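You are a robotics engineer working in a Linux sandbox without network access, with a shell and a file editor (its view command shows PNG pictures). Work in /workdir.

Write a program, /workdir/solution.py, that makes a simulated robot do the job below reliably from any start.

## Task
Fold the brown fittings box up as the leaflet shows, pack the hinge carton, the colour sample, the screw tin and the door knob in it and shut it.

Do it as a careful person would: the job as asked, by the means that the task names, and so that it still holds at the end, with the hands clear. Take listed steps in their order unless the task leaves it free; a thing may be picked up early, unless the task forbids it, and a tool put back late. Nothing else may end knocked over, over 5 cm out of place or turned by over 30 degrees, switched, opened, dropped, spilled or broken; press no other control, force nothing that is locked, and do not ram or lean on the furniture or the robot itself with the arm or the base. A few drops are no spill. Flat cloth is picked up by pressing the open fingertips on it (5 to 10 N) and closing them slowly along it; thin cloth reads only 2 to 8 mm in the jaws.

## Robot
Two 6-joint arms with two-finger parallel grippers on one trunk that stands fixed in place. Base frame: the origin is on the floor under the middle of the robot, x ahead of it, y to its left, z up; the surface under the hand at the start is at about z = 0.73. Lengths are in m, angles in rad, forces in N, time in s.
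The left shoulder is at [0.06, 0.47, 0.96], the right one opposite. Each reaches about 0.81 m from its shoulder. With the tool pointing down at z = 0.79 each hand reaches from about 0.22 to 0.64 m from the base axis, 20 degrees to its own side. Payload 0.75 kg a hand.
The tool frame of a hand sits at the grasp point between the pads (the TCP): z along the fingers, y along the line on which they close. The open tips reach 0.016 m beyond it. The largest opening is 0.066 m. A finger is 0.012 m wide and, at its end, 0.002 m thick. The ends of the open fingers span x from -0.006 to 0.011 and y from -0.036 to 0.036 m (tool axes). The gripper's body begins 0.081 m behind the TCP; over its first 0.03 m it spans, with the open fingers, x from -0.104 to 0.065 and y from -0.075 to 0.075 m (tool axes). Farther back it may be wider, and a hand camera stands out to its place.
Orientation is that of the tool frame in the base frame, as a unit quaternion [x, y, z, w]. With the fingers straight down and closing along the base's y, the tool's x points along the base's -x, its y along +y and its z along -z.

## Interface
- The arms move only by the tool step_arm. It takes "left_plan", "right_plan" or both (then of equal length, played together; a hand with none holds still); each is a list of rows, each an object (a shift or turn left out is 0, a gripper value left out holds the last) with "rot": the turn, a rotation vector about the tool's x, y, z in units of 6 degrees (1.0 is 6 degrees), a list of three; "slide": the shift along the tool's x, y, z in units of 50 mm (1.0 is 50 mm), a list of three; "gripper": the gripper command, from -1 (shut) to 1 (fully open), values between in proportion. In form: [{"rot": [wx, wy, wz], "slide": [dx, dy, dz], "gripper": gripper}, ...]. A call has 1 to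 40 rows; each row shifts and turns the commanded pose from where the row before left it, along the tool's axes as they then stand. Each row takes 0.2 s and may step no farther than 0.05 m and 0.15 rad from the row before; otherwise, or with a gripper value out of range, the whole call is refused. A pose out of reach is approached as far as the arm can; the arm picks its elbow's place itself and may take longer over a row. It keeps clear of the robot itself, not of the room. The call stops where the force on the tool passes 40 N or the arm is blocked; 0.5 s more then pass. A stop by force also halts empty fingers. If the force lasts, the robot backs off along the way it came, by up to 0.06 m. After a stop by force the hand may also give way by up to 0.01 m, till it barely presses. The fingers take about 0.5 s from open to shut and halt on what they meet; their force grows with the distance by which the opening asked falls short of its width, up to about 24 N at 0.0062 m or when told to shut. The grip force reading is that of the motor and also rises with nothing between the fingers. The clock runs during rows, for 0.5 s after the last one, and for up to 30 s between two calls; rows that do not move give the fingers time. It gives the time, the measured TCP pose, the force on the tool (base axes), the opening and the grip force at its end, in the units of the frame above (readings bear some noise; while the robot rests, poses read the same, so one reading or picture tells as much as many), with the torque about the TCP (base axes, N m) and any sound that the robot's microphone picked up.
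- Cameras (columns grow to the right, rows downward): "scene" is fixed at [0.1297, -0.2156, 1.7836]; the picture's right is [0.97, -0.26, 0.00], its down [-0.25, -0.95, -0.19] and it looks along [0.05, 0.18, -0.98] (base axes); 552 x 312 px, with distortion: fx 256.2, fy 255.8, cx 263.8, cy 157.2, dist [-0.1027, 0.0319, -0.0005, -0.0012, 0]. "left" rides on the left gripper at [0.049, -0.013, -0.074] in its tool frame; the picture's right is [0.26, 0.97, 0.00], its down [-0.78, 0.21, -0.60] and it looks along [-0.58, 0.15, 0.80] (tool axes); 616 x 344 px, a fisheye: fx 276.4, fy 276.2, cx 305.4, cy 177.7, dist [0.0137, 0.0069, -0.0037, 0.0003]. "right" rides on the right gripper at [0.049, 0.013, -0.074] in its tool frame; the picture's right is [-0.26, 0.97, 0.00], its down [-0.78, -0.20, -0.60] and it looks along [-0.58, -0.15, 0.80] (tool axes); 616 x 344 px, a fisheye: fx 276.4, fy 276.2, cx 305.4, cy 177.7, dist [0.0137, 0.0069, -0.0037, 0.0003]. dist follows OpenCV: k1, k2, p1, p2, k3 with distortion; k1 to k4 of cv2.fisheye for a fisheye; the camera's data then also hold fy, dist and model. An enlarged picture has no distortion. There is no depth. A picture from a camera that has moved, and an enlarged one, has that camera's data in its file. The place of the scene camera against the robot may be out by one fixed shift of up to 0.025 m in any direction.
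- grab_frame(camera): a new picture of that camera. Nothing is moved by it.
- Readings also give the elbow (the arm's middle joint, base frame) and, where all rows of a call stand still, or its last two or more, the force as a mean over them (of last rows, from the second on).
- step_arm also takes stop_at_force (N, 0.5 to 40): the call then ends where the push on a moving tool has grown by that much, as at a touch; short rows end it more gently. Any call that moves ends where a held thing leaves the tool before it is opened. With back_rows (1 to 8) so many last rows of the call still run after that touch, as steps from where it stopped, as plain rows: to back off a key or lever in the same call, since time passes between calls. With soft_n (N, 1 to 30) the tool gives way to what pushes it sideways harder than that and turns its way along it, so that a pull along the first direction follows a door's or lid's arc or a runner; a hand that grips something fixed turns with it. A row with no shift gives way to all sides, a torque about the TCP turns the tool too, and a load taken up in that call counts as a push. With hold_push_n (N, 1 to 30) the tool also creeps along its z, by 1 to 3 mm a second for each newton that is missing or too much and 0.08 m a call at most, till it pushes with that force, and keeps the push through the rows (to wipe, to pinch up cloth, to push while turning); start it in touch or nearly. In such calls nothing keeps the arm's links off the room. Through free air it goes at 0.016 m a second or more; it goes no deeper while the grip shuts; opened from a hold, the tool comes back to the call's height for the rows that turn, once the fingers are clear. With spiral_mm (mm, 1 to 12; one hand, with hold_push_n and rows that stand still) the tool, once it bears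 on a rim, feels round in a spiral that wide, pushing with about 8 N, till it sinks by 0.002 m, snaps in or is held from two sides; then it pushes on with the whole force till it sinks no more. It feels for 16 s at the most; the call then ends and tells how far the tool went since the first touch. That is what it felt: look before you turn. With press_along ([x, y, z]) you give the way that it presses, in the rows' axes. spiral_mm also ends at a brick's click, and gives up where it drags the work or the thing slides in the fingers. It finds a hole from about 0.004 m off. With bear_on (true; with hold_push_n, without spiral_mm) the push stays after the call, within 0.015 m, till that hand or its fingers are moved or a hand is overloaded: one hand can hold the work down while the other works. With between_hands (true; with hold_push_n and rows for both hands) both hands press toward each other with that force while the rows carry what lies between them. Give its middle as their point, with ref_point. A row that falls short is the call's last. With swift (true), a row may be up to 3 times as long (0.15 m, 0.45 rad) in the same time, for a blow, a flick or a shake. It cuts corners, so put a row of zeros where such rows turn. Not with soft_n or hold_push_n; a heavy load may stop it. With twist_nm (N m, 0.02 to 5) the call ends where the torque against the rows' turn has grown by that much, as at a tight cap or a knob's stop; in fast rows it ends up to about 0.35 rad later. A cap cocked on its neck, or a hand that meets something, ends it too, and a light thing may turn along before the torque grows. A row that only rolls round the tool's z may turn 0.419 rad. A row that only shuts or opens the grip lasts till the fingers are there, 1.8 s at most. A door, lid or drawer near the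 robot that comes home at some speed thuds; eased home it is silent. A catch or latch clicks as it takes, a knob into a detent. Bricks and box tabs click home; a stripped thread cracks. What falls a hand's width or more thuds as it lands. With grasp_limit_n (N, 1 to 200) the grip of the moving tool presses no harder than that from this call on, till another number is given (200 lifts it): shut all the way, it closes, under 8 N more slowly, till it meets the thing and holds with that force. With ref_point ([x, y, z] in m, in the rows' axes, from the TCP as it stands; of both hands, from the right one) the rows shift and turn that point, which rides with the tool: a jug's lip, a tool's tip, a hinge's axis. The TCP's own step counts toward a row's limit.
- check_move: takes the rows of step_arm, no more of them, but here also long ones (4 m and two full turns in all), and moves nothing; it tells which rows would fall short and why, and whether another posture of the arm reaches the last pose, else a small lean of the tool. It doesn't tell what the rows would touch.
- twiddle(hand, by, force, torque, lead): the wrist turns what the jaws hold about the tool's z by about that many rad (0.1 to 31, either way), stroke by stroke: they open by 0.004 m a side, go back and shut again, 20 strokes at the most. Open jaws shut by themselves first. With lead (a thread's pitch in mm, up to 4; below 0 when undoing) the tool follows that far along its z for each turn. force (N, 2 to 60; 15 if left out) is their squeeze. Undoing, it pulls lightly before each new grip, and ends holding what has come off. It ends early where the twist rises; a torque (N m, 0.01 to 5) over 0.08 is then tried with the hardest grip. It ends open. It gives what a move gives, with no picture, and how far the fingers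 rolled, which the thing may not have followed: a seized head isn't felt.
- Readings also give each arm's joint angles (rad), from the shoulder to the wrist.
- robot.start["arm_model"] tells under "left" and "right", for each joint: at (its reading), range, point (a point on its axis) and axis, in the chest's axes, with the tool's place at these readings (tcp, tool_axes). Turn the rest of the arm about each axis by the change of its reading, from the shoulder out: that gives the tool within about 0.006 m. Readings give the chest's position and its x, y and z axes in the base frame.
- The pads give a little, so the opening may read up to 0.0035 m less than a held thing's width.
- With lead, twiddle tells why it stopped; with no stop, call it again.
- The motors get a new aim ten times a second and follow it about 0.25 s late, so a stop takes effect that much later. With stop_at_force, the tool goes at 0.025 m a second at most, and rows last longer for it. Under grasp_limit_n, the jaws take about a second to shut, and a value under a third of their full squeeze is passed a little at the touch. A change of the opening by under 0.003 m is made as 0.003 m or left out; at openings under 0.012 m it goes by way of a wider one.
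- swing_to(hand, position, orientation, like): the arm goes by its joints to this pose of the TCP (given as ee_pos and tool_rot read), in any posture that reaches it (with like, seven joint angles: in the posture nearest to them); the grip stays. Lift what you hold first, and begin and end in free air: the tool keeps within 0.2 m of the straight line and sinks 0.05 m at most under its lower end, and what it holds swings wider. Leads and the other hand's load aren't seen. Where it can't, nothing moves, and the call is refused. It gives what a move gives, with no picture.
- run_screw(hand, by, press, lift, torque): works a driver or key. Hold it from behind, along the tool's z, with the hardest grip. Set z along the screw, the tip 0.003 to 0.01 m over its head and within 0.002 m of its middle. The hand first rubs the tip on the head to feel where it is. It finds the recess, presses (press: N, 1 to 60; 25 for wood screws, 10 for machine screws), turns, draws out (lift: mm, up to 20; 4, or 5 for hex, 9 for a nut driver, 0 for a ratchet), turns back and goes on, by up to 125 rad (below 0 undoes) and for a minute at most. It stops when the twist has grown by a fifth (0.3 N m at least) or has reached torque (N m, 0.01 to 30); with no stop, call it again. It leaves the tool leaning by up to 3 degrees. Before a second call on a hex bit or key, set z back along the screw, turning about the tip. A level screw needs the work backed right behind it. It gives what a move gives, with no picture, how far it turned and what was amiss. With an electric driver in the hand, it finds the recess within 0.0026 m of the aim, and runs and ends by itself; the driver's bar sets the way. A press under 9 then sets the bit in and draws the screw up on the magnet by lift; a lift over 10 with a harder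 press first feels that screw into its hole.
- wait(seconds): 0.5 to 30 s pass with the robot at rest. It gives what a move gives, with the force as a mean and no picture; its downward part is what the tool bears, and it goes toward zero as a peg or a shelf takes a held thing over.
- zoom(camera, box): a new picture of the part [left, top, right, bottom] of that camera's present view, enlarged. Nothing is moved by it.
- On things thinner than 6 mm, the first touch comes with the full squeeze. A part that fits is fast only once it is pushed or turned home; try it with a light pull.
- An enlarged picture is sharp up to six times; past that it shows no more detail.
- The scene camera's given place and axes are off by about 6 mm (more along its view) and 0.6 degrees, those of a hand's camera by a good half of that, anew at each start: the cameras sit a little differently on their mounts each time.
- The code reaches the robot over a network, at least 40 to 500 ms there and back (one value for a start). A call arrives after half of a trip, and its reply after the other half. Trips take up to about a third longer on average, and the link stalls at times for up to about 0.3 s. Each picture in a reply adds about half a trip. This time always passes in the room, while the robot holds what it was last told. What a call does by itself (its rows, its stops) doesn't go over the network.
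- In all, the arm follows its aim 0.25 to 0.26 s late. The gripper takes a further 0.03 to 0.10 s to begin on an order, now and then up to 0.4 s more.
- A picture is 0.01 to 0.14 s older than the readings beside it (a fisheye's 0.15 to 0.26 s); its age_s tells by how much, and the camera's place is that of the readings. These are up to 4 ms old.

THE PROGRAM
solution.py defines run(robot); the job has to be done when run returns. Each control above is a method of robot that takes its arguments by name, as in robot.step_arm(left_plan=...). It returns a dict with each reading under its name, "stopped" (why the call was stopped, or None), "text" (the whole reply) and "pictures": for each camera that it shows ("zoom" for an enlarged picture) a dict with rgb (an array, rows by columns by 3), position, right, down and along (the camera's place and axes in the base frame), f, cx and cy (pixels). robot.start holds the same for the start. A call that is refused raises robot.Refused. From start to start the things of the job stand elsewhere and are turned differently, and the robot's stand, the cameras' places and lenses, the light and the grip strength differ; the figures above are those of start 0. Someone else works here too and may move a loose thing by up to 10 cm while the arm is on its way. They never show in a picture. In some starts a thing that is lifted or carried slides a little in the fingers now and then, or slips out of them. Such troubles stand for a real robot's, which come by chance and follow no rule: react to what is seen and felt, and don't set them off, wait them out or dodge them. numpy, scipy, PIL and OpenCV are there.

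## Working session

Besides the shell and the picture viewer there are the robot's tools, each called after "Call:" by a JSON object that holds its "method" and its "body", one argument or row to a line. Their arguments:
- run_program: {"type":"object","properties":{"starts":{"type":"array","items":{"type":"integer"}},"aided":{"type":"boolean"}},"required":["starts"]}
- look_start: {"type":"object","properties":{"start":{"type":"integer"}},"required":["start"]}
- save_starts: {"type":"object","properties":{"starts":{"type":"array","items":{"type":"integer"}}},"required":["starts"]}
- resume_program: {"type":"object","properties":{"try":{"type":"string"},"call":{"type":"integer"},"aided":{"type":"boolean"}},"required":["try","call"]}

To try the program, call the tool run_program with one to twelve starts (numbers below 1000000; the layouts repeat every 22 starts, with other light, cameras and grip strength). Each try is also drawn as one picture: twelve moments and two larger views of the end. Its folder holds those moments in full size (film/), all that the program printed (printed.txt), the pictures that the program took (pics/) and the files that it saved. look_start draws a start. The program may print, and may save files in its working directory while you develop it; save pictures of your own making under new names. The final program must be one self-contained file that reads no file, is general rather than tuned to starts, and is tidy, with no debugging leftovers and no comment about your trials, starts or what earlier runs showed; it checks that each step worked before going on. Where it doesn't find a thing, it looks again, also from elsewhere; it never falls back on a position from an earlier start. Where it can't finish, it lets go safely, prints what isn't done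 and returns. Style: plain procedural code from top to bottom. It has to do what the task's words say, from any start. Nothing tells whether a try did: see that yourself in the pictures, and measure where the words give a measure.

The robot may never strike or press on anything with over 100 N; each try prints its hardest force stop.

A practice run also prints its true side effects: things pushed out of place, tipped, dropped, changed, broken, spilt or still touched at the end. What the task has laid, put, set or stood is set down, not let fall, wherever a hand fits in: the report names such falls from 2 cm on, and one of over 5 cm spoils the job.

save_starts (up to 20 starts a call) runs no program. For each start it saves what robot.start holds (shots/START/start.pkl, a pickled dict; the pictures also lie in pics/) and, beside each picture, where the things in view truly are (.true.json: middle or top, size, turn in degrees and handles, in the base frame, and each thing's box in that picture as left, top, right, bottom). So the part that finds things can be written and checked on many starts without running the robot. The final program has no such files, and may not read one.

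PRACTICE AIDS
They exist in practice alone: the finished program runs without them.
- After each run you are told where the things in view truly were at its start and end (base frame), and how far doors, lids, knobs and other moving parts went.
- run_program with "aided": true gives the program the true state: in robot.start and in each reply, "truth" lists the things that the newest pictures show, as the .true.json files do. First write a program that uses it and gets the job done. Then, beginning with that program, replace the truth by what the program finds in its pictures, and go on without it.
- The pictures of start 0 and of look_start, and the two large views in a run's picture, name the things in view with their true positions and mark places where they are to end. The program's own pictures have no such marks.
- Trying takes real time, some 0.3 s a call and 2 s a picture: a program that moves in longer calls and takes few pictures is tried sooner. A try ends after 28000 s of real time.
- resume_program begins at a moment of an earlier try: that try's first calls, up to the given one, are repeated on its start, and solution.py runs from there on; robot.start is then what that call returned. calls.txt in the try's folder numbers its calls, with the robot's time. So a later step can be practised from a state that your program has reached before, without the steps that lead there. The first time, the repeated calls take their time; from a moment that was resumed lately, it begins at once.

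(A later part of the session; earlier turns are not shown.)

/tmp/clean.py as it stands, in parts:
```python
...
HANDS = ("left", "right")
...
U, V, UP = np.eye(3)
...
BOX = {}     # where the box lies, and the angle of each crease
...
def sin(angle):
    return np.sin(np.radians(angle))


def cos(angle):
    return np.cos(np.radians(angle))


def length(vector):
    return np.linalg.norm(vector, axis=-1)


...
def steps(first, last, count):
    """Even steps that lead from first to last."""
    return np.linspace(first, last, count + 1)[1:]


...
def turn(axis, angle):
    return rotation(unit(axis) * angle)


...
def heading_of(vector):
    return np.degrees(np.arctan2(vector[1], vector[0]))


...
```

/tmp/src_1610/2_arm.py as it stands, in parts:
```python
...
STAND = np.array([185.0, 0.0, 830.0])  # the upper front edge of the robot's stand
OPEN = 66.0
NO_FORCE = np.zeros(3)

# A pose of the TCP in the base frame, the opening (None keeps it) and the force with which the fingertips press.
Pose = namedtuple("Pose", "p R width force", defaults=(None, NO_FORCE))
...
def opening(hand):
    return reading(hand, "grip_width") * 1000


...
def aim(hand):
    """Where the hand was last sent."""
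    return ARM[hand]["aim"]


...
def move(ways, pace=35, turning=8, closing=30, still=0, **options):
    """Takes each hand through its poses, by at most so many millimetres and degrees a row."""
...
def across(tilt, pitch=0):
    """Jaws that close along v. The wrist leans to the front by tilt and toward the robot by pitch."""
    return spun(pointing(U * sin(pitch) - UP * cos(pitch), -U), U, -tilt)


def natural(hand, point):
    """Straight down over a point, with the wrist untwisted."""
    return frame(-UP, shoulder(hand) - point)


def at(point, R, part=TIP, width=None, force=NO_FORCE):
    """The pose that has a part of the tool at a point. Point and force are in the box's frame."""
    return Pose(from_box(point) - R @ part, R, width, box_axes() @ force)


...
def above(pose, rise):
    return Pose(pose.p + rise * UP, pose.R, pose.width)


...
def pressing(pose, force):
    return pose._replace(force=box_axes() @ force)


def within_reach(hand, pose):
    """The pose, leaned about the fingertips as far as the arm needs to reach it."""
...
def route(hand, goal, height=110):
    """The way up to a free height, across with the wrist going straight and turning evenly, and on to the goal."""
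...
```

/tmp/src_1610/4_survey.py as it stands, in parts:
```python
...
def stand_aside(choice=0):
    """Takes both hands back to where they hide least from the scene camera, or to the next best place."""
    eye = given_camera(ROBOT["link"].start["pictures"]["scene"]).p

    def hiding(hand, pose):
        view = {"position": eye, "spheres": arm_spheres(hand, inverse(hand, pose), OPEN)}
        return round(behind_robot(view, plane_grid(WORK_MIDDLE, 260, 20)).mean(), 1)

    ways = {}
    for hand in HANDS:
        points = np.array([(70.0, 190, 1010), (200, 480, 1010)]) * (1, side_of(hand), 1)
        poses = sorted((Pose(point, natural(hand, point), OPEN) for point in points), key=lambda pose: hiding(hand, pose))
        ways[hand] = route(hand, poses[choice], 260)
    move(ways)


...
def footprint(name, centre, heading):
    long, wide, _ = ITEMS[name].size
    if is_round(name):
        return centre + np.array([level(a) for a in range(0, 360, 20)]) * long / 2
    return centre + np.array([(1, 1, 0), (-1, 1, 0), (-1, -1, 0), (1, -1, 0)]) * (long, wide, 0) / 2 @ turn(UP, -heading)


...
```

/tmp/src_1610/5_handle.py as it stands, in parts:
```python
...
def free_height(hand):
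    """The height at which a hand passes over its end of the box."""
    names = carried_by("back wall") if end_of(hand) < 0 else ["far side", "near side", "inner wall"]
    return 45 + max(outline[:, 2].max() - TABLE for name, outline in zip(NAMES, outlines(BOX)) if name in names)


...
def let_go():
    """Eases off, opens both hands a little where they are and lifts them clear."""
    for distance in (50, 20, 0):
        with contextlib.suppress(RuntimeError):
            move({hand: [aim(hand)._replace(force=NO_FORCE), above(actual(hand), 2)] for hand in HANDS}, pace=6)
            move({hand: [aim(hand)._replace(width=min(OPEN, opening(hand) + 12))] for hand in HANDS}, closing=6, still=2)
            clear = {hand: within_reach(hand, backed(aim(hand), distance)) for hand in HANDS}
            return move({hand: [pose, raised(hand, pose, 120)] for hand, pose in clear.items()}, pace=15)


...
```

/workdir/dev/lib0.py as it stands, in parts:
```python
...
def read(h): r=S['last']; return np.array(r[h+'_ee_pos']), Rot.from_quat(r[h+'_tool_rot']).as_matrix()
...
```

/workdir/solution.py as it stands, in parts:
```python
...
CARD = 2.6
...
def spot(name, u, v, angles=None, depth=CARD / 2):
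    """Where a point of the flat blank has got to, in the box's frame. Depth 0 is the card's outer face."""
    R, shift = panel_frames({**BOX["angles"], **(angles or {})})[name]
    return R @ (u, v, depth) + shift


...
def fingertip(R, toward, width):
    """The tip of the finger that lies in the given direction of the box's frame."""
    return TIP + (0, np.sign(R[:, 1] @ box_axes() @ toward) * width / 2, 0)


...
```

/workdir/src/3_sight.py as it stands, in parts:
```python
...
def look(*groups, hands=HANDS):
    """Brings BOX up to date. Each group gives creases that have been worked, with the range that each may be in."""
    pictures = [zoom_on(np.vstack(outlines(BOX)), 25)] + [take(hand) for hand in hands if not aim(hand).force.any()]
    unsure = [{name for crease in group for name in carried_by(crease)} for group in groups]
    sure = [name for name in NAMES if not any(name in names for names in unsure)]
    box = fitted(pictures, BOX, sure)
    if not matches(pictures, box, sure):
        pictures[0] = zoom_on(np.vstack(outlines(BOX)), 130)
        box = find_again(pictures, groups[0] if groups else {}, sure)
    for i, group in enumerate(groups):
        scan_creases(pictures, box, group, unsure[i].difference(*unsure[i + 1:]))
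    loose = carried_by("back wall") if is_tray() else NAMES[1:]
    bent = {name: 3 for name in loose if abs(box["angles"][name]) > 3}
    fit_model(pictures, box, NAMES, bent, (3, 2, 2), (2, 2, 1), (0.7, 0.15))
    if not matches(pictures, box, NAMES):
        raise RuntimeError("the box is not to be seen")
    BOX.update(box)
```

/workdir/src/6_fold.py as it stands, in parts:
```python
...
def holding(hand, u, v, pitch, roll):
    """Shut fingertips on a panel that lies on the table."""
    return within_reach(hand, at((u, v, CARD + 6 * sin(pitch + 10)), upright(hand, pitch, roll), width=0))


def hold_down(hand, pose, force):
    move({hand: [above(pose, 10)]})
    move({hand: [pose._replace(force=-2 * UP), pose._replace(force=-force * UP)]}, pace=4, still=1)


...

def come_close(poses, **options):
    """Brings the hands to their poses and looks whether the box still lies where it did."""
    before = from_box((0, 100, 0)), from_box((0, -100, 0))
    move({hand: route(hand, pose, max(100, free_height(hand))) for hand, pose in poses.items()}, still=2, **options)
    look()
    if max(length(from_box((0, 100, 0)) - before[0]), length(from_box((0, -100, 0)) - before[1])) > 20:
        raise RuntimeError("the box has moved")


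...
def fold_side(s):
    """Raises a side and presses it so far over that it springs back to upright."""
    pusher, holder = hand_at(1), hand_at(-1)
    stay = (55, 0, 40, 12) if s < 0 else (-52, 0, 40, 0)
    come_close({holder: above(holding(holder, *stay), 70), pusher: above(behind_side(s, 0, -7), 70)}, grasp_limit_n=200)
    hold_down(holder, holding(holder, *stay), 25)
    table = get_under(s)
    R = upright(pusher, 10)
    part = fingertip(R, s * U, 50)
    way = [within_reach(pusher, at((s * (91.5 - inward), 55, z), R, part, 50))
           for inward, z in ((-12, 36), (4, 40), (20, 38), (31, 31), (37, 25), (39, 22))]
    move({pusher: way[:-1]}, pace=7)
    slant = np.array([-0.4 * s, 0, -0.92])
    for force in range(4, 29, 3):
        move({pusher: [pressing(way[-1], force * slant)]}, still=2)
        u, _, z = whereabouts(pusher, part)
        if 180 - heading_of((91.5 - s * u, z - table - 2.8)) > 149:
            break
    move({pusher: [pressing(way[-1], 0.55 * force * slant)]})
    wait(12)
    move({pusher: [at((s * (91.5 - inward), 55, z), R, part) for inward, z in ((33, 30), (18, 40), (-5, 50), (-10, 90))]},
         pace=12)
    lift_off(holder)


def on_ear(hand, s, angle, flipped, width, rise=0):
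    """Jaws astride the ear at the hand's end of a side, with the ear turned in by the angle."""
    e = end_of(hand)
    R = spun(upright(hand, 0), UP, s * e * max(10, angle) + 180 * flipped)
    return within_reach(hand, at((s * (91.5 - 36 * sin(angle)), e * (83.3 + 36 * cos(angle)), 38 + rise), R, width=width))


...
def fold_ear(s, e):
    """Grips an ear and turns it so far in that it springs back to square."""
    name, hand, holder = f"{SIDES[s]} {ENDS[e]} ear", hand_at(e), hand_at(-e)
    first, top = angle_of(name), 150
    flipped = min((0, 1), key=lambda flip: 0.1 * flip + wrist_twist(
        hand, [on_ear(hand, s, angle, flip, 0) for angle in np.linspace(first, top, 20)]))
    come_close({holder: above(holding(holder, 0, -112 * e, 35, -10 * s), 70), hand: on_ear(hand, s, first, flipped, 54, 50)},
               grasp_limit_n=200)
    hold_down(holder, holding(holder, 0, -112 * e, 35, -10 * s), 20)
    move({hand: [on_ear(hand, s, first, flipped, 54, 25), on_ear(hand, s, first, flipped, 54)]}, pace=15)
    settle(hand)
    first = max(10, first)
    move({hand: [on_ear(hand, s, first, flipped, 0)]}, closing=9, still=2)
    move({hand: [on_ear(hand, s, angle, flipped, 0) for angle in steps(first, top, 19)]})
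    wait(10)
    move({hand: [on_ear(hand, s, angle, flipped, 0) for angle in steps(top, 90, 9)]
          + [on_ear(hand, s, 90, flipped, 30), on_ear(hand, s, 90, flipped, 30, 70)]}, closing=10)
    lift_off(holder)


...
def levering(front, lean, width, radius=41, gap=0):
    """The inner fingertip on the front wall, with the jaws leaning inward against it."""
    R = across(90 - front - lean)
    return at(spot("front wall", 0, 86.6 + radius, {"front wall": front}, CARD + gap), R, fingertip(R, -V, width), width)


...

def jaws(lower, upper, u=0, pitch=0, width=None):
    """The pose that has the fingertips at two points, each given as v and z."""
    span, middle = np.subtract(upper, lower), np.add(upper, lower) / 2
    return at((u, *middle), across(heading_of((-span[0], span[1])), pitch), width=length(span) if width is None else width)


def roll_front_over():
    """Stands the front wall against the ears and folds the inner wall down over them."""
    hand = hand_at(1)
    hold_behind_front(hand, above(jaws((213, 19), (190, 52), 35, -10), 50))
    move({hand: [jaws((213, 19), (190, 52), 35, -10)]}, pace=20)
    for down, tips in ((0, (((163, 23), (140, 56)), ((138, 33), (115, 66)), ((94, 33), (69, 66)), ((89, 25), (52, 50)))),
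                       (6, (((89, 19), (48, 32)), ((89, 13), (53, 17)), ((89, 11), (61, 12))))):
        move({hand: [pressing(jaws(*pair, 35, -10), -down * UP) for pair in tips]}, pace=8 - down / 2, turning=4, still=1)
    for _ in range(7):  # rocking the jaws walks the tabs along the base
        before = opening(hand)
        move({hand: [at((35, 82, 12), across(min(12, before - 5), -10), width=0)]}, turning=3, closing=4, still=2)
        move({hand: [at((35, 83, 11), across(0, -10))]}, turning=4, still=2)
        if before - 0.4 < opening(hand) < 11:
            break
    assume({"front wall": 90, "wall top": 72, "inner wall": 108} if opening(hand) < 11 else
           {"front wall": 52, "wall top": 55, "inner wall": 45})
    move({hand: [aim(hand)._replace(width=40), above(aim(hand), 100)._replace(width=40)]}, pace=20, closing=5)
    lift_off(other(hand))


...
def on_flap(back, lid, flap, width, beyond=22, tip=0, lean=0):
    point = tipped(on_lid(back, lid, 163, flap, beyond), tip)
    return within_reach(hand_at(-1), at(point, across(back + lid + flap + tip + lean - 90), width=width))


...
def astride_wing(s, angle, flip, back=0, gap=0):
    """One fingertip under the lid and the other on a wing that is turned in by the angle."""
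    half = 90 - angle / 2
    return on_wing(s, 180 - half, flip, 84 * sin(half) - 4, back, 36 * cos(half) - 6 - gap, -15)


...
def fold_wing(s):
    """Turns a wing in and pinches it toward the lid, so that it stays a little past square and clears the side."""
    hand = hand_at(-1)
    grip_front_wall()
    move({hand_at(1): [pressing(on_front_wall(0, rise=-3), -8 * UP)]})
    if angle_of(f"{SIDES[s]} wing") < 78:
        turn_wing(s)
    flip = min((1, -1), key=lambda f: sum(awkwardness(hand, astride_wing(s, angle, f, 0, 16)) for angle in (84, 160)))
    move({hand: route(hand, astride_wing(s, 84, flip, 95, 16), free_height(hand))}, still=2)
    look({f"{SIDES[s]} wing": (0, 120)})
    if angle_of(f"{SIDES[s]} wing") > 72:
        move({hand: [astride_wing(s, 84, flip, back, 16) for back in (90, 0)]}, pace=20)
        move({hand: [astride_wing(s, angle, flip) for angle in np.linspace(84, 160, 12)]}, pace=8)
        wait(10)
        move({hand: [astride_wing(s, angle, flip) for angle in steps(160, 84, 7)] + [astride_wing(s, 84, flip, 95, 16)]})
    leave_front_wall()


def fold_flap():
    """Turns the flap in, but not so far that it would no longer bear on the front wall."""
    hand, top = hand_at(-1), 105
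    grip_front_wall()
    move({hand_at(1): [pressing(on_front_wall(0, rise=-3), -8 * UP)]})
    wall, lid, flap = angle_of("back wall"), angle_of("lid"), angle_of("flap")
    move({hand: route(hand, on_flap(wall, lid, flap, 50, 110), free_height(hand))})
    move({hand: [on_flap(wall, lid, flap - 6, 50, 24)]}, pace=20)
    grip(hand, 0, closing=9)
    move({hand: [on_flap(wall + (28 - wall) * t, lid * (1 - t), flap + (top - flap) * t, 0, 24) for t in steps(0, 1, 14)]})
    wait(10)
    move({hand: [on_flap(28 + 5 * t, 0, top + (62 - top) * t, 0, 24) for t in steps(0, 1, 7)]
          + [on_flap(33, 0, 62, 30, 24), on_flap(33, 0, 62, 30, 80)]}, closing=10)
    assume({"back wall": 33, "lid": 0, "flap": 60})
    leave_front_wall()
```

```bash
cd /workdir; python3 - <<'P'
def sub(f,a,b):
    s=open(f).read(); assert s.count(a)==1,(f,a,s.count(a)); open(f,'w').write(s.replace(a,b))
sub('src/3_sight.py','''        raise RuntimeError("the box is not to be seen")
    BOX.update(box)

''','''        raise RuntimeError("the box is not to be seen")
    BOX.update(box)


''')
f='src/4_survey.py'
sub(f,'''        poses = sorted((Pose(point, natural(hand, point), OPEN) for point in points), key=lambda pose: hiding(hand, pose))
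        ways[hand] = route(hand, poses[choice], 260)
''','''        poses = [Pose(point, natural(hand, point), OPEN) for point in points]
        ways[hand] = route(hand, sorted(poses, key=lambda pose: hiding(hand, pose))[choice], 260)
''')
sub(f,'''    return centre + np.array([(1, 1, 0), (-1, 1, 0), (-1, -1, 0), (1, -1, 0)]) * (long, wide, 0) / 2 @ turn(UP, -heading)
''','''    corners = np.array([(1, 1, 0), (-1, 1, 0), (-1, -1, 0), (1, -1, 0)]) * (long, wide, 0) / 2
    return centre + corners @ turn(UP, -heading)
''')
sub('src/5_handle.py','''            move({hand: [aim(hand)._replace(width=min(OPEN, opening(hand) + 12))] for hand in HANDS}, closing=6, still=2)
''','''            widths = {hand: min(OPEN, opening(hand) + 12) for hand in HANDS}
            move({hand: [aim(hand)._replace(width=width)] for hand, width in widths.items()}, closing=6, still=2)
''')
f='src/6_fold.py'
sub(f,'''    move({pusher: [at((s * (91.5 - inward), 55, z), R, part) for inward, z in ((33, 30), (18, 40), (-5, 50), (-10, 90))]},
         pace=12)
''','''    way_back = ((33, 30), (18, 40), (-5, 50), (-10, 90))
    move({pusher: [at((s * (91.5 - inward), 55, z), R, part) for inward, z in way_back]}, pace=12)
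''')
sub(f,'''    return within_reach(hand, at((s * (91.5 - 36 * sin(angle)), e * (83.3 + 36 * cos(angle)), 38 + rise), R, width=width))
''','''    point = s * (91.5 - 36 * sin(angle)), e * (83.3 + 36 * cos(angle)), 38 + rise
    return within_reach(hand, at(point, R, width=width))
''')
sub(f,'''    come_close({holder: above(holding(holder, 0, -112 * e, 35, -10 * s), 70), hand: on_ear(hand, s, first, flipped, 54, 50)},
               grasp_limit_n=200)
    hold_down(holder, holding(holder, 0, -112 * e, 35, -10 * s), 20)
''','''    stay = 0, -112 * e, 35, -10 * s
    come_close({holder: above(holding(holder, *stay), 70), hand: on_ear(hand, s, first, flipped, 54, 50)})
    hold_down(holder, holding(holder, *stay), 20)
''')
s=open(f).read()
s=s.replace('def come_close(poses, **options):','def come_close(poses):')
s=s.replace('''    move({hand: route(hand, pose, max(100, free_height(hand))) for hand, pose in poses.items()}, still=2, **options)
''','''    ways = {hand: route(hand, pose, max(100, free_height(hand))) for hand, pose in poses.items()}
    move(ways, still=2, grasp_limit_n=FULL_GRIP)
''')
s=s.replace('}, grasp_limit_n=200)','})')
open(f,'w').write(s)
s=open('src/7_job.py').read(); s=s.replace('}, grasp_limit_n=200)','})'); open('src/7_job.py','w').write(s)
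sub('src/5_handle.py','grasp_limit_n=200','grasp_limit_n=FULL_GRIP')
sub('src/2_arm.py','OPEN = 66.0\n','OPEN = 66.0\nFULL_GRIP = 200\n')
sub(f,'''    return at((u, *middle), across(heading_of((-span[0], span[1])), pitch), width=length(span) if width is None else width)
''','''    return at((u, *middle), across(heading_of((-span[0], span[1])), pitch), width=length(span))
''')
sub(f,'def jaws(lower, upper, u=0, pitch=0, width=None):','def jaws(lower, upper, u=0, pitch=0):')
sub(f,'''    for down, tips in ((0, (((163, 23), (140, 56)), ((138, 33), (115, 66)), ((94, 33), (69, 66)), ((89, 25), (52, 50)))),
                       (6, (((89, 19), (48, 32)), ((89, 13), (53, 17)), ((89, 11), (61, 12))))):
        move({hand: [pressing(jaws(*pair, 35, -10), -down * UP) for pair in tips]}, pace=8 - down / 2, turning=4, still=1)
''','''    standing_up = ((163, 23), (140, 56)), ((138, 33), (115, 66)), ((94, 33), (69, 66)), ((89, 25), (52, 50))
    move({hand: [jaws(*tips, 35, -10) for tips in standing_up]}, pace=8, turning=4, still=1)
    folding_down = ((89, 19), (48, 32)), ((89, 13), (53, 17)), ((89, 11), (61, 12))
    move({hand: [pressing(jaws(*tips, 35, -10), -6 * UP) for tips in folding_down]}, pace=5, turning=4, still=1)
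''')
sub(f,'''        move({hand: [astride_wing(s, angle, flip) for angle in steps(160, 84, 7)] + [astride_wing(s, 84, flip, 95, 16)]})
''','''        move({hand: [astride_wing(s, angle, flip) for angle in steps(160, 84, 7)]
              + [astride_wing(s, 84, flip, 95, 16)]})
''')
sub(f,'''    move({hand: [on_flap(wall + (28 - wall) * t, lid * (1 - t), flap + (top - flap) * t, 0, 24) for t in steps(0, 1, 14)]})
''','''    move({hand: [on_flap(*angles, 0, 24) for angles in steps((wall, lid, flap), (28, 0, top), 14)]})
''')
sub(f,'''    move({hand: [on_flap(28 + 5 * t, 0, top + (62 - top) * t, 0, 24) for t in steps(0, 1, 7)]
''','''    move({hand: [on_flap(*angles, 0, 24) for angles in steps((28, 0, top), (33, 0, 62), 7)]
''')
P
grep -n "grasp_limit_n\|jaws(.*width" src/*.py; awk 'length>120{print FILENAME":"FNR": "length}' src/*.py; cat /tmp/d3.py | head -30; ./mk.sh dev/t3.py; python3 /tmp/dry.py '[(3,0,0,0),(6,0,0,0)]' | cut -c1-200 | tail -30
```

```text
src/5_handle.py:92:    move({hand: [backed(pose, 26)]}, pace=15, grasp_limit_n=ITEMS[name].force)
src/5_handle.py:229:    move({hand: route(hand, above(dragging(hand, 0), 70)) for hand in HANDS}, still=2, grasp_limit_n=FULL_GRIP)
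src/6_fold.py:21:    move(ways, still=2, grasp_limit_n=FULL_GRIP)
src/6_fold.py:160: 121
import sys,time; sys.path.insert(0,'/workdir/dev'); from off import *
DEV['dry']=True
for k in range(22):
    s=shot(k); begin(Fake(s)); t=true_box(); BOX.update(t,angles=dict.fromkeys(NAMES[1:],0.)); m.stand_aside(); report('')
    for n in ITEMS:
        t=DEV['truth'].get(n)
        if t: PLACES[n]=(np.array(t['centre'])*1000,t['yaw'])
    CAMERA['scene'].update(table=0.0); pic=m._as_picture('scene',s['pictures']['scene']); m.zoom_on=lambda *a: dict(pic,brown=pic['brown']*0,light=pic['light']*0)
    def spot_item(p,name,mid,r):
        if r==30: PLACES[name]=(np.array([*mid[:2],740]),PLACES[name][1])
        return True
    m.spot_item=spot_item; m.take=lambda h:None; m.bare_table=lambda p,g: np.ones(g.shape[:2],bool); out=[]; m.holds=lambda *a:True; m.DRY={}
    for n in PLACES:
        if room_left(PLACES[n][0])<half_size(n)+12: a=PLACES[n][0]; park(n,free_spot(n)); out.append('%s %s->%s room %d'%(n[:5],a[:2].round(),PLACES[n][0][:2].round(),room_left(PLACES[n][0])-half_size(n)))
    drag_blank(); report('%d %s'%(k,out))
    BOX['angles']={**dict.fromkeys(NAMES[1:],90.),'back wall':32,'lid':0,'flap':61}
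    for n in PLACES:
        for i in range(3):
            if not in_box(n): pack(n)
        if i!=2 or not in_box(n): log('fail',n)
    report('   pack %d'%len(PLACES))
print(''.join(l for l in open('log.txt') if not l.startswith('==  {')))
#### 3 0 0 0
== fold_side(-1,) {'hands': 16, 'rlim1': 9} rows 240
== fold_ear(1, -1) {'rlim1': 17} rows 123
== fold_wing(1,) {'rlim5': 13} rows 279
#### 6 0 0 0
== fold_side(-1,) {'hands': 16, 'llim1': 9} rows 240
== fold_ear(1, -1) {'llim1': 17} rows 123
== fold_wing(1,) {'llim5': 13} rows 279
```

```bash
cd /workdir; python3 - <<'P'
def sub(f,a,b):
    s=open(f).read(); assert s.count(a)==1,(f,a,s.count(a)); open(f,'w').write(s.replace(a,b))
sub('src/6_fold.py','''    return at(spot("front wall", 0, 86.6 + radius, {"front wall": front}, CARD + gap), R, fingertip(R, -V, width), width)
''','''    point = spot("front wall", 0, 86.6 + radius, {"front wall": front}, CARD + gap)
    return at(point, R, fingertip(R, -V, width), width)
''')
P
cat src/[0-9]*.py > solution.py; python3 -c "import solution"; cp solution.py /tmp/clean_1615.py; wc -l solution.py; df -h /workdir | tail -1
```

```text
1888 solution.py
/dev/vda        252G  5.1G   77G   7% /
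```

Call:
{"method": "run_program", "body": {
  "starts": [120,121,122,123,124,125,126,127,128,129,130,131]
}}

```text
start 120: the program ran to its end; ended at 1175 s after 552 calls; force stops 0; side effects: none; picture: runs/082_start120/film.png
truly, at the start (base frame, m): brown fittings box middle [0.417, 0.033, 0.731], turned -163.0 degrees; hinge carton middle [0.687, -0.239, 0.741], turned 166.0 degrees; brown fittings box inside top [0.418, 0.032, 0.733], turned -163.0 degrees; colour sample middle [0.361, -0.436, 0.739], turned -59.0 degrees; screw tin middle [0.398, 0.269, 0.74], turned 140.0 degrees; door knob middle [0.318, 0.394, 0.741], turned 170.0 degrees; brown fittings box right back ear middle [0.339, -0.108, 0.731], turned to 0.0 degrees (shut 90.0, open 0.0); brown fittings box right lid wing middle [0.382, -0.211, 0.731], turned to 0.0 degrees (shut 90.0, open 0.0); brown fittings box right side middle [0.306, -0.002, 0.731], turned to 0.0 degrees (shut 90.0, open 0.0); brown fittings box back wall middle [0.451, -0.074, 0.731], turned to -0.0 degrees (shut 90.0, open 0.0); brown fittings box lid middle [0.483, -0.176, 0.731], turned to 0.0 degrees (shut 90.0, open 0.0); brown fittings box right front ear middle [0.272, 0.106, 0.731], turned to -0.0 degrees (shut 90.0, open 0.0); brown fittings box inner wall middle [0.367, 0.195, 0.731], turned to -0.0 degrees (shut 90.0, open 0.0); brown fittings box wall top middle [0.375, 0.168, 0.731], turned to -0.0 degrees (shut 90.0, open 0.0); brown fittings box front wall middle [0.384, 0.141, 0.731], turned to -0.0 degrees (shut 90.0, open 0.0); brown fittings box lid flap middle [0.514, -0.274, 0.731], turned to 0.0 degrees (shut 90.0, open 0.0)
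truly, at the end (base frame, m): brown fittings box middle [0.392, 0.047, 0.731], turned -179.0 degrees; brown fittings box inside top [0.392, 0.045, 0.733], turned -179.0 degrees; brown fittings box wall top middle [0.39, 0.131, 0.783], turned to 85.8 degrees (shut 90.0, open 0.0); brown fittings box back wall middle [0.393, -0.041, 0.757], turned to 87.7 degrees (shut 90.0, open 0.0); brown fittings box front wall middle [0.39, 0.134, 0.757], turned to 89.5 degrees (shut 90.0, open 0.0); brown fittings box inner wall middle [0.39, 0.127, 0.758], turned to 93.4 degrees (shut 90.0, open 0.0); brown fittings box lid flap middle [0.39, 0.122, 0.755], turned to 85.2 degrees (shut 90.0, open 0.0); brown fittings box lid middle [0.392, 0.04, 0.779], turned to 94.6 degrees (shut 90.0, open 0.0); brown fittings box right lid wing middle [0.306, 0.041, 0.759], turned to 93.2 degrees (shut 90.0, open 0.0); brown fittings box right side middle [0.3, 0.045, 0.757], turned to 90.0 degrees (shut 90.0, open 0.0); brown fittings box left lid wing middle [0.476, 0.044, 0.759], turned to 97.3 degrees (shut 90.0, open 0.0); brown fittings box left side middle [0.483, 0.049, 0.757], turned to 90.1 degrees (shut 90.0, open 0.0); concealed hinge middle [0.375, -0.565, 0.752], turned -90.0 degrees; hinge holder middle [0.433, -0.565, 0.742], turned -90.0 degrees; concealed hinge middle [0.495, -0.565, 0.752], turned -90.0 degrees
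truly, parts that move: brown fittings box right back ear turns from 90 (shut) to 0 (open) degrees: 0 at the start, -54.2 to 149.1 on the way, 89.5 at the end; brown fittings box right lid wing turns from 90 (shut) to 0 (open) degrees: 0 at the start, 0 to 162.2 on the way, 93.2 at the end; brown fittings box right side turns from 90 (shut) to 0 (open) degrees: 0 at the start, 0 to 153.5 on the way, 90 at the end; brown fittings box back wall turns from 90 (shut) to 0 (open) degrees: -0 at the start, -0.9 to 90.5 on the way, 87.7 at the end; brown fittings box lid turns from 90 (shut) to 0 (open) degrees: 0 at the start, -11.2 to 94.6 on the way, 94.6 at the end; brown fittings box right front ear turns from 90 (shut) to 0 (open) degrees: -0 at the start, -54.2 to 149.9 on the way, 89.6 at the end; brown fittings box inner wall turns from 90 (shut) to 0 (open) degrees: -0 at the start, -0 to 110.2 on the way, 93.4 at the end; brown fittings box wall top turns from 90 (shut) to 0 (open) degrees: -0 at the start, -0 to 97.7 on the way, 85.8 at the end

start 121: the program ran to its end; ended at 1174 s after 606 calls; force stops 0; side effects: none; picture: runs/082_start121/film.png
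truly, at the start (base frame, m): brown fittings box middle [0.319, -0.029, 0.731], turned 179.0 degrees; hinge carton middle [0.384, -0.436, 0.741], turned -152.0 degrees; brown fittings box inside top [0.319, -0.031, 0.733], turned 179.0 degrees; colour sample middle [0.27, -0.468, 0.739], turned 53.0 degrees; screw tin middle [0.638, 0.087, 0.74], turned -122.0 degrees; door knob middle [0.301, 0.352, 0.741], turned -16.0 degrees; brown fittings box lid middle [0.316, -0.249, 0.731], turned to 0.0 degrees (shut 90.0, open 0.0); brown fittings box left lid wing middle [0.423, -0.253, 0.731], turned to 0.0 degrees (shut 90.0, open 0.0); brown fittings box back wall middle [0.317, -0.142, 0.731], turned to -0.0 degrees (shut 90.0, open 0.0); brown fittings box left back ear middle [0.434, -0.142, 0.731], turned to 0.0 degrees (shut 90.0, open 0.0); brown fittings box lid flap middle [0.315, -0.351, 0.731], turned to 0.0 degrees (shut 90.0, open 0.0); brown fittings box right lid wing middle [0.209, -0.251, 0.731], turned to 0.0 degrees (shut 90.0, open 0.0); brown fittings box right back ear middle [0.2, -0.14, 0.731], turned to 0.0 degrees (shut 90.0, open 0.0); brown fittings box front wall middle [0.32, 0.083, 0.731], turned to -0.0 degrees (shut 90.0, open 0.0); brown fittings box wall top middle [0.32, 0.112, 0.731], turned to -0.0 degrees (shut 90.0, open 0.0); brown fittings box left side middle [0.436, -0.031, 0.731], turned to 0.0 degrees (shut 90.0, open 0.0)
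truly, at the end (base frame, m): brown fittings box wall top middle [0.396, 0.117, 0.783], turned to 84.8 degrees (shut 90.0, open 0.0); brown fittings box back wall middle [0.403, -0.054, 0.757], turned to 87.6 degrees (shut 90.0, open 0.0); brown fittings box front wall middle [0.396, 0.12, 0.757], turned to 89.5 degrees (shut 90.0, open 0.0); brown fittings box inner wall middle [0.396, 0.113, 0.758], turned to 94.4 degrees (shut 90.0, open 0.0); brown fittings box right back ear middle [0.34, -0.053, 0.757], turned to 89.5 degrees (shut 90.0, open 0.0); brown fittings box lid flap middle [0.396, 0.109, 0.757], turned to 85.7 degrees (shut 90.0, open 0.0); brown fittings box lid middle [0.4, 0.026, 0.78], turned to 94.0 degrees (shut 90.0, open 0.0); brown fittings box right lid wing middle [0.314, 0.025, 0.76], turned to 92.8 degrees (shut 90.0, open 0.0); brown fittings box right side middle [0.308, 0.029, 0.757], turned to 89.7 degrees (shut 90.0, open 0.0); brown fittings box left lid wing middle [0.486, 0.033, 0.76], turned to 92.7 degrees (shut 90.0, open 0.0); brown fittings box left side middle [0.491, 0.037, 0.757], turned to 89.9 degrees (shut 90.0, open 0.0); leaflet middle [0.697, -0.199, 0.863], turned -81.0 degrees
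truly, parts that move: brown fittings box lid turns from 90 (shut) to 0 (open) degrees: 0 at the start, -6.8 to 94 on the way, 94 at the end; brown fittings box left lid wing turns from 90 (shut) to 0 (open) degrees: 0 at the start, 0 to 160.9 on the way, 92.7 at the end; brown fittings box back wall turns from 90 (shut) to 0 (open) degrees: -0 at the start, -0.8 to 90.5 on the way, 87.6 at the end; brown fittings box left back ear turns from 90 (shut) to 0 (open) degrees: 0 at the start, -42.8 to 151.8 on the way, 89.5 at the end; brown fittings box lid flap turns from 90 (shut) to 0 (open) degrees: 0 at the start, -20.4 to 104.4 on the way, 85.7 at the end; brown fittings box right lid wing turns from 90 (shut) to 0 (open) degrees: 0 at the start, -0.1 to 160.1 on the way, 92.8 at the end; brown fittings box right back ear turns from 90 (shut) to 0 (open) degrees: 0 at the start, -31.3 to 150.1 on the way, 89.5 at the end; brown fittings box front wall turns from 90 (shut) to 0 (open) degrees: -0 at the start, -0 to 90.5 on the way, 89.5 at the end
the door knob is not where it was; looking again
the near side does not come up; looking again
the lid does not come over; looking again

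start 122: the program ran to its end; ended at 1171 s after 566 calls; force stops 0; side effects: none; picture: runs/082_start122/film.png
truly, at the start (base frame, m): brown fittings box middle [0.429, -0.101, 0.731], turned 149.0 degrees; hinge carton middle [0.587, -0.526, 0.741], turned -83.0 degrees; brown fittings box inside top [0.428, -0.102, 0.733], turned 149.0 degrees; colour sample middle [0.411, -0.476, 0.739], turned -148.0 degrees; screw tin middle [0.41, 0.239, 0.74], turned -109.0 degrees; door knob middle [0.564, 0.251, 0.741], turned 51.0 degrees; brown fittings box back wall middle [0.37, -0.196, 0.731], turned to -0.0 degrees (shut 90.0, open 0.0); brown fittings box lid middle [0.314, -0.288, 0.731], turned to 0.0 degrees (shut 90.0, open 0.0); brown fittings box right front ear middle [0.388, 0.056, 0.731], turned to -0.0 degrees (shut 90.0, open 0.0); brown fittings box right side middle [0.329, -0.039, 0.731], turned to 0.0 degrees (shut 90.0, open 0.0); brown fittings box left back ear middle [0.47, -0.257, 0.731], turned to 0.0 degrees (shut 90.0, open 0.0); brown fittings box left lid wing middle [0.404, -0.346, 0.731], turned to 0.0 degrees (shut 90.0, open 0.0); brown fittings box right back ear middle [0.271, -0.135, 0.731], turned to 0.0 degrees (shut 90.0, open 0.0); brown fittings box right lid wing middle [0.222, -0.235, 0.731], turned to 0.0 degrees (shut 90.0, open 0.0); brown fittings box front wall middle [0.487, -0.005, 0.731], turned to -0.0 degrees (shut 90.0, open 0.0); brown fittings box wall top middle [0.502, 0.02, 0.731], turned to -0.0 degrees (shut 90.0, open 0.0)
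truly, at the end (base frame, m): brown fittings box middle [0.389, 0.055, 0.731], turned -178.0 degrees; brown fittings box inside top [0.389, 0.054, 0.733], turned -178.0 degrees; brown fittings box wall top middle [0.385, 0.139, 0.783], turned to 84.3 degrees (shut 90.0, open 0.0); brown fittings box back wall middle [0.392, -0.032, 0.757], turned to 87.7 degrees (shut 90.0, open 0.0); brown fittings box front wall middle [0.385, 0.142, 0.757], turned to 89.5 degrees (shut 90.0, open 0.0); brown fittings box right back ear middle [0.329, -0.031, 0.757], turned to 89.5 degrees (shut 90.0, open 0.0); brown fittings box inner wall middle [0.385, 0.135, 0.758], turned to 94.8 degrees (shut 90.0, open 0.0); brown fittings box lid flap middle [0.385, 0.131, 0.755], turned to 85.1 degrees (shut 90.0, open 0.0); brown fittings box lid middle [0.389, 0.048, 0.779], turned to 94.6 degrees (shut 90.0, open 0.0); brown fittings box right lid wing middle [0.304, 0.047, 0.759], turned to 96.2 degrees (shut 90.0, open 0.0); brown fittings box right side middle [0.297, 0.052, 0.757], turned to 89.7 degrees (shut 90.0, open 0.0); brown fittings box left lid wing middle [0.473, 0.054, 0.759], turned to 98.0 degrees (shut 90.0, open 0.0); brown fittings box left side middle [0.479, 0.059, 0.757], turned to 91.2 degrees (shut 90.0, open 0.0); leaflet middle [0.732, -0.033, 0.863], turned -87.0 degrees
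truly, parts that move: brown fittings box back wall turns from 90 (shut) to 0 (open) degrees: -0 at the start, -0.8 to 90.5 on the way, 87.7 at the end; brown fittings box lid turns from 90 (shut) to 0 (open) degrees: 0 at the start, -10.3 to 94.6 on the way, 94.6 at the end; brown fittings box right front ear turns from 90 (shut) to 0 (open) degrees: -0 at the start, -44.7 to 149.5 on the way, 89.6 at the end; brown fittings box right side turns from 90 (shut) to 0 (open) degrees: 0 at the start, 0 to 150.9 on the way, 89.7 at the end; brown fittings box left back ear turns from 90 (shut) to 0 (open) degrees: 0 at the start, -50.8 to 150 on the way, 89.5 at the end; brown fittings box left lid wing turns from 90 (shut) to 0 (open) degrees: 0 at the start, -0.2 to 166 on the way, 98 at the end; brown fittings box right back ear turns from 90 (shut) to 0 (open) degrees: 0 at the start, -44.7 to 150.9 on the way, 89.5 at the end; brown fittings box right lid wing turns from 90 (shut) to 0 (open) degrees: 0 at the start, 0 to 166.6 on the way, 96.2 at the end

start 123: the program ran to its end; ended at 1129 s after 519 calls; force stops 0; side effects: none; picture: runs/082_start123/film.png
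truly, at the start (base frame, m): brown fittings box middle [0.387, 0.058, 0.731], turned -166.0 degrees; hinge carton middle [0.615, -0.352, 0.741], turned -7.0 degrees; brown fittings box inside top [0.388, 0.056, 0.733], turned -166.0 degrees; colour sample middle [0.284, -0.324, 0.739], turned -117.0 degrees; screw tin middle [0.318, 0.322, 0.74], turned -111.0 degrees; door knob middle [0.635, 0.336, 0.741], turned -99.0 degrees; brown fittings box left front ear middle [0.473, 0.195, 0.731], turned to -0.0 degrees (shut 90.0, open 0.0); brown fittings box inner wall middle [0.346, 0.222, 0.731], turned to -0.0 degrees (shut 90.0, open 0.0); brown fittings box wall top middle [0.353, 0.195, 0.731], turned to -0.0 degrees (shut 90.0, open 0.0); brown fittings box front wall middle [0.36, 0.167, 0.731], turned to -0.0 degrees (shut 90.0, open 0.0); brown fittings box right lid wing middle [0.338, -0.184, 0.731], turned to 0.0 degrees (shut 90.0, open 0.0); brown fittings box right back ear middle [0.301, -0.079, 0.731], turned to 0.0 degrees (shut 90.0, open 0.0); brown fittings box left side middle [0.501, 0.086, 0.731], turned to 0.0 degrees (shut 90.0, open 0.0); brown fittings box lid middle [0.441, -0.155, 0.731], turned to 0.0 degrees (shut 90.0, open 0.0); brown fittings box back wall middle [0.414, -0.051, 0.731], turned to -0.0 degrees (shut 90.0, open 0.0); brown fittings box lid flap middle [0.465, -0.254, 0.731], turned to 0.0 degrees (shut 90.0, open 0.0)
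truly, at the end (base frame, m): brown fittings box inside top [0.392, 0.046, 0.733], turned -178.0 degrees; brown fittings box wall top middle [0.389, 0.132, 0.783], turned to 86.4 degrees (shut 90.0, open 0.0); brown fittings box front wall middle [0.389, 0.135, 0.757], turned to 89.4 degrees (shut 90.0, open 0.0); brown fittings box back wall middle [0.395, -0.039, 0.757], turned to 87.6 degrees (shut 90.0, open 0.0); brown fittings box inner wall middle [0.389, 0.128, 0.758], turned to 92.8 degrees (shut 90.0, open 0.0); brown fittings box right back ear middle [0.332, -0.037, 0.757], turned to 89.5 degrees (shut 90.0, open 0.0); brown fittings box lid flap middle [0.39, 0.123, 0.756], turned to 85.7 degrees (shut 90.0, open 0.0); brown fittings box lid middle [0.392, 0.041, 0.78], turned to 94.1 degrees (shut 90.0, open 0.0); brown fittings box right lid wing middle [0.306, 0.041, 0.76], turned to 92.8 degrees (shut 90.0, open 0.0); brown fittings box right side middle [0.301, 0.045, 0.757], turned to 90.3 degrees (shut 90.0, open 0.0); brown fittings box left lid wing middle [0.478, 0.046, 0.76], turned to 92.6 degrees (shut 90.0, open 0.0); brown fittings box left side middle [0.484, 0.051, 0.757], turned to 89.6 degrees (shut 90.0, open 0.0); leaflet middle [0.729, -0.005, 0.863], turned -79.0 degrees; concealed hinge middle [0.325, -0.615, 0.752], turned -90.0 degrees; concealed hinge middle [0.445, -0.615, 0.752], turned -90.0 degrees; hinge holder middle [0.383, -0.615, 0.742], turned -90.0 degrees
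truly, parts that move: brown fittings box left front ear turns from 90 (shut) to 0 (open) degrees: -0 at the start, -30.4 to 151.1 on the way, 89.6 at the end; brown fittings box inner wall turns from 90 (shut) to 0 (open) degrees: -0 at the start, -0 to 111.2 on the way, 92.8 at the end; brown fittings box wall top turns from 90 (shut) to 0 (open) degrees: -0 at the start, -0 to 97.6 on the way, 86.4 at the end; brown fittings box front wall turns from 90 (shut) to 0 (open) degrees: -0 at the start, -0 to 90.5 on the way, 89.4 at the end; brown fittings box right lid wing turns from 90 (shut) to 0 (open) degrees: 0 at the start, -0.1 to 158 on the way, 92.8 at the end; brown fittings box right back ear turns from 90 (shut) to 0 (open) degrees: 0 at the start, -61 to 149.7 on the way, 89.5 at the end; brown fittings box left side turns from 90 (shut) to 0 (open) degrees: 0 at the start, 0 to 147.3 on the way, 89.6 at the end; brown fittings box lid turns from 90 (shut) to 0 (open) degrees: 0 at the start, -7.9 to 94.1 on the way, 94.1 at the end

start 124: the program ran to its end; ended at 1087 s after 526 calls; force stops 0; side effects: none; picture: runs/082_start124/film.png
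truly, at the start (base frame, m): brown fittings box middle [0.472, -0.04, 0.731], turned 8.0 degrees; hinge carton middle [0.4, -0.347, 0.741], turned -176.0 degrees; brown fittings box inside top [0.472, -0.039, 0.733], turned 8.0 degrees; colour sample middle [0.407, -0.491, 0.739], turned -162.0 degrees; screw tin middle [0.644, 0.297, 0.74], turned 150.0 degrees; door knob middle [0.441, 0.34, 0.741], turned -84.0 degrees; brown fittings box left back ear middle [0.341, 0.054, 0.731], turned to 0.0 degrees (shut 90.0, open 0.0); brown fittings box left lid wing middle [0.336, 0.165, 0.731], turned to 0.0 degrees (shut 90.0, open 0.0); brown fittings box left front ear middle [0.372, -0.168, 0.731], turned to -0.0 degrees (shut 90.0, open 0.0); brown fittings box back wall middle [0.457, 0.071, 0.731], turned to -0.0 degrees (shut 90.0, open 0.0); brown fittings box left side middle [0.356, -0.057, 0.731], turned to 0.0 degrees (shut 90.0, open 0.0); brown fittings box lid middle [0.442, 0.177, 0.731], turned to 0.0 degrees (shut 90.0, open 0.0); brown fittings box front wall middle [0.488, -0.151, 0.731], turned to -0.0 degrees (shut 90.0, open 0.0); brown fittings box wall top middle [0.492, -0.18, 0.731], turned to -0.0 degrees (shut 90.0, open 0.0); brown fittings box inner wall middle [0.496, -0.208, 0.731], turned to -0.0 degrees (shut 90.0, open 0.0); brown fittings box lid flap middle [0.427, 0.278, 0.731], turned to 0.0 degrees (shut 90.0, open 0.0)
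truly, at the end (base frame, m): brown fittings box middle [0.397, -0.047, 0.731], turned -3.0 degrees; brown fittings box inside top [0.398, -0.045, 0.733], turned -3.0 degrees; brown fittings box wall top middle [0.393, -0.13, 0.783], turned to 83.1 degrees (shut 90.0, open 0.0); brown fittings box back wall middle [0.402, 0.041, 0.757], turned to 87.7 degrees (shut 90.0, open 0.0); brown fittings box front wall middle [0.393, -0.133, 0.757], turned to 89.5 degrees (shut 90.0, open 0.0); brown fittings box left back ear middle [0.339, 0.04, 0.757], turned to 89.5 degrees (shut 90.0, open 0.0); brown fittings box inner wall middle [0.393, -0.126, 0.758], turned to 96.1 degrees (shut 90.0, open 0.0); brown fittings box lid flap middle [0.394, -0.122, 0.755], turned to 85.1 degrees (shut 90.0, open 0.0); brown fittings box lid middle [0.398, -0.04, 0.779], turned to 94.6 degrees (shut 90.0, open 0.0); brown fittings box left lid wing middle [0.311, -0.038, 0.759], turned to 91.8 degrees (shut 90.0, open 0.0); brown fittings box left side middle [0.306, -0.042, 0.757], turned to 90.0 degrees (shut 90.0, open 0.0); brown fittings box right lid wing middle [0.484, -0.046, 0.759], turned to 92.8 degrees (shut 90.0, open 0.0); brown fittings box right side middle [0.488, -0.051, 0.757], turned to 91.4 degrees (shut 90.0, open 0.0); concealed hinge middle [0.425, -0.665, 0.752], turned -90.0 degrees; hinge holder middle [0.483, -0.665, 0.742], turned -90.0 degrees; concealed hinge middle [0.545, -0.665, 0.752], turned -90.0 degrees
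truly, parts that move: brown fittings box left back ear turns from 90 (shut) to 0 (open) degrees: 0 at the start, -56.1 to 150.7 on the way, 89.5 at the end; brown fittings box left lid wing turns from 90 (shut) to 0 (open) degrees: 0 at the start, -0.4 to 156.7 on the way, 91.8 at the end; brown fittings box left front ear turns from 90 (shut) to 0 (open) degrees: -0 at the start, -56.2 to 150.3 on the way, 89.6 at the end; brown fittings box back wall turns from 90 (shut) to 0 (open) degrees: -0 at the start, -1.7 to 90.5 on the way, 87.7 at the end; brown fittings box left side turns from 90 (shut) to 0 (open) degrees: 0 at the start, 0 to 154 on the way, 90 at the end; brown fittings box lid turns from 90 (shut) to 0 (open) degrees: 0 at the start, -12.3 to 94.6 on the way, 94.6 at the end; brown fittings box front wall turns from 90 (shut) to 0 (open) degrees: -0 at the start, -0 to 90.5 on the way, 89.5 at the end; brown fittings box wall top turns from 90 (shut) to 0 (open) degrees: -0 at the start, -0 to 98 on the way, 83.1 at the end

start 125: the program ran to its end; ended at 1112 s after 525 calls; force stops 0; side effects: none; picture: runs/082_start125/film.png
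truly, at the start (base frame, m): brown fittings box middle [0.398, 0.07, 0.731], turned -17.0 degrees; hinge carton middle [0.493, -0.29, 0.741], turned 0.0 degrees; brown fittings box inside top [0.399, 0.072, 0.733], turned -17.0 degrees; colour sample middle [0.373, -0.345, 0.739], turned -113.0 degrees; screw tin middle [0.429, 0.47, 0.74], turned -33.0 degrees; door knob middle [0.279, 0.425, 0.741], turned 146.0 degrees; brown fittings box left back ear middle [0.32, 0.212, 0.731], turned to 0.0 degrees (shut 90.0, open 0.0); brown fittings box back wall middle [0.431, 0.177, 0.731], turned to -0.0 degrees (shut 90.0, open 0.0); brown fittings box left lid wing middle [0.362, 0.314, 0.731], turned to 0.0 degrees (shut 90.0, open 0.0); brown fittings box left side middle [0.286, 0.105, 0.731], turned to 0.0 degrees (shut 90.0, open 0.0); brown fittings box lid middle [0.463, 0.279, 0.731], turned to 0.0 degrees (shut 90.0, open 0.0); brown fittings box right back ear middle [0.543, 0.142, 0.731], turned to 0.0 degrees (shut 90.0, open 0.0); brown fittings box left front ear middle [0.253, -0.003, 0.731], turned to -0.0 degrees (shut 90.0, open 0.0); brown fittings box right lid wing middle [0.566, 0.251, 0.731], turned to 0.0 degrees (shut 90.0, open 0.0); brown fittings box wall top middle [0.356, -0.065, 0.731], turned to -0.0 degrees (shut 90.0, open 0.0); brown fittings box inner wall middle [0.347, -0.092, 0.731], turned to -0.0 degrees (shut 90.0, open 0.0)
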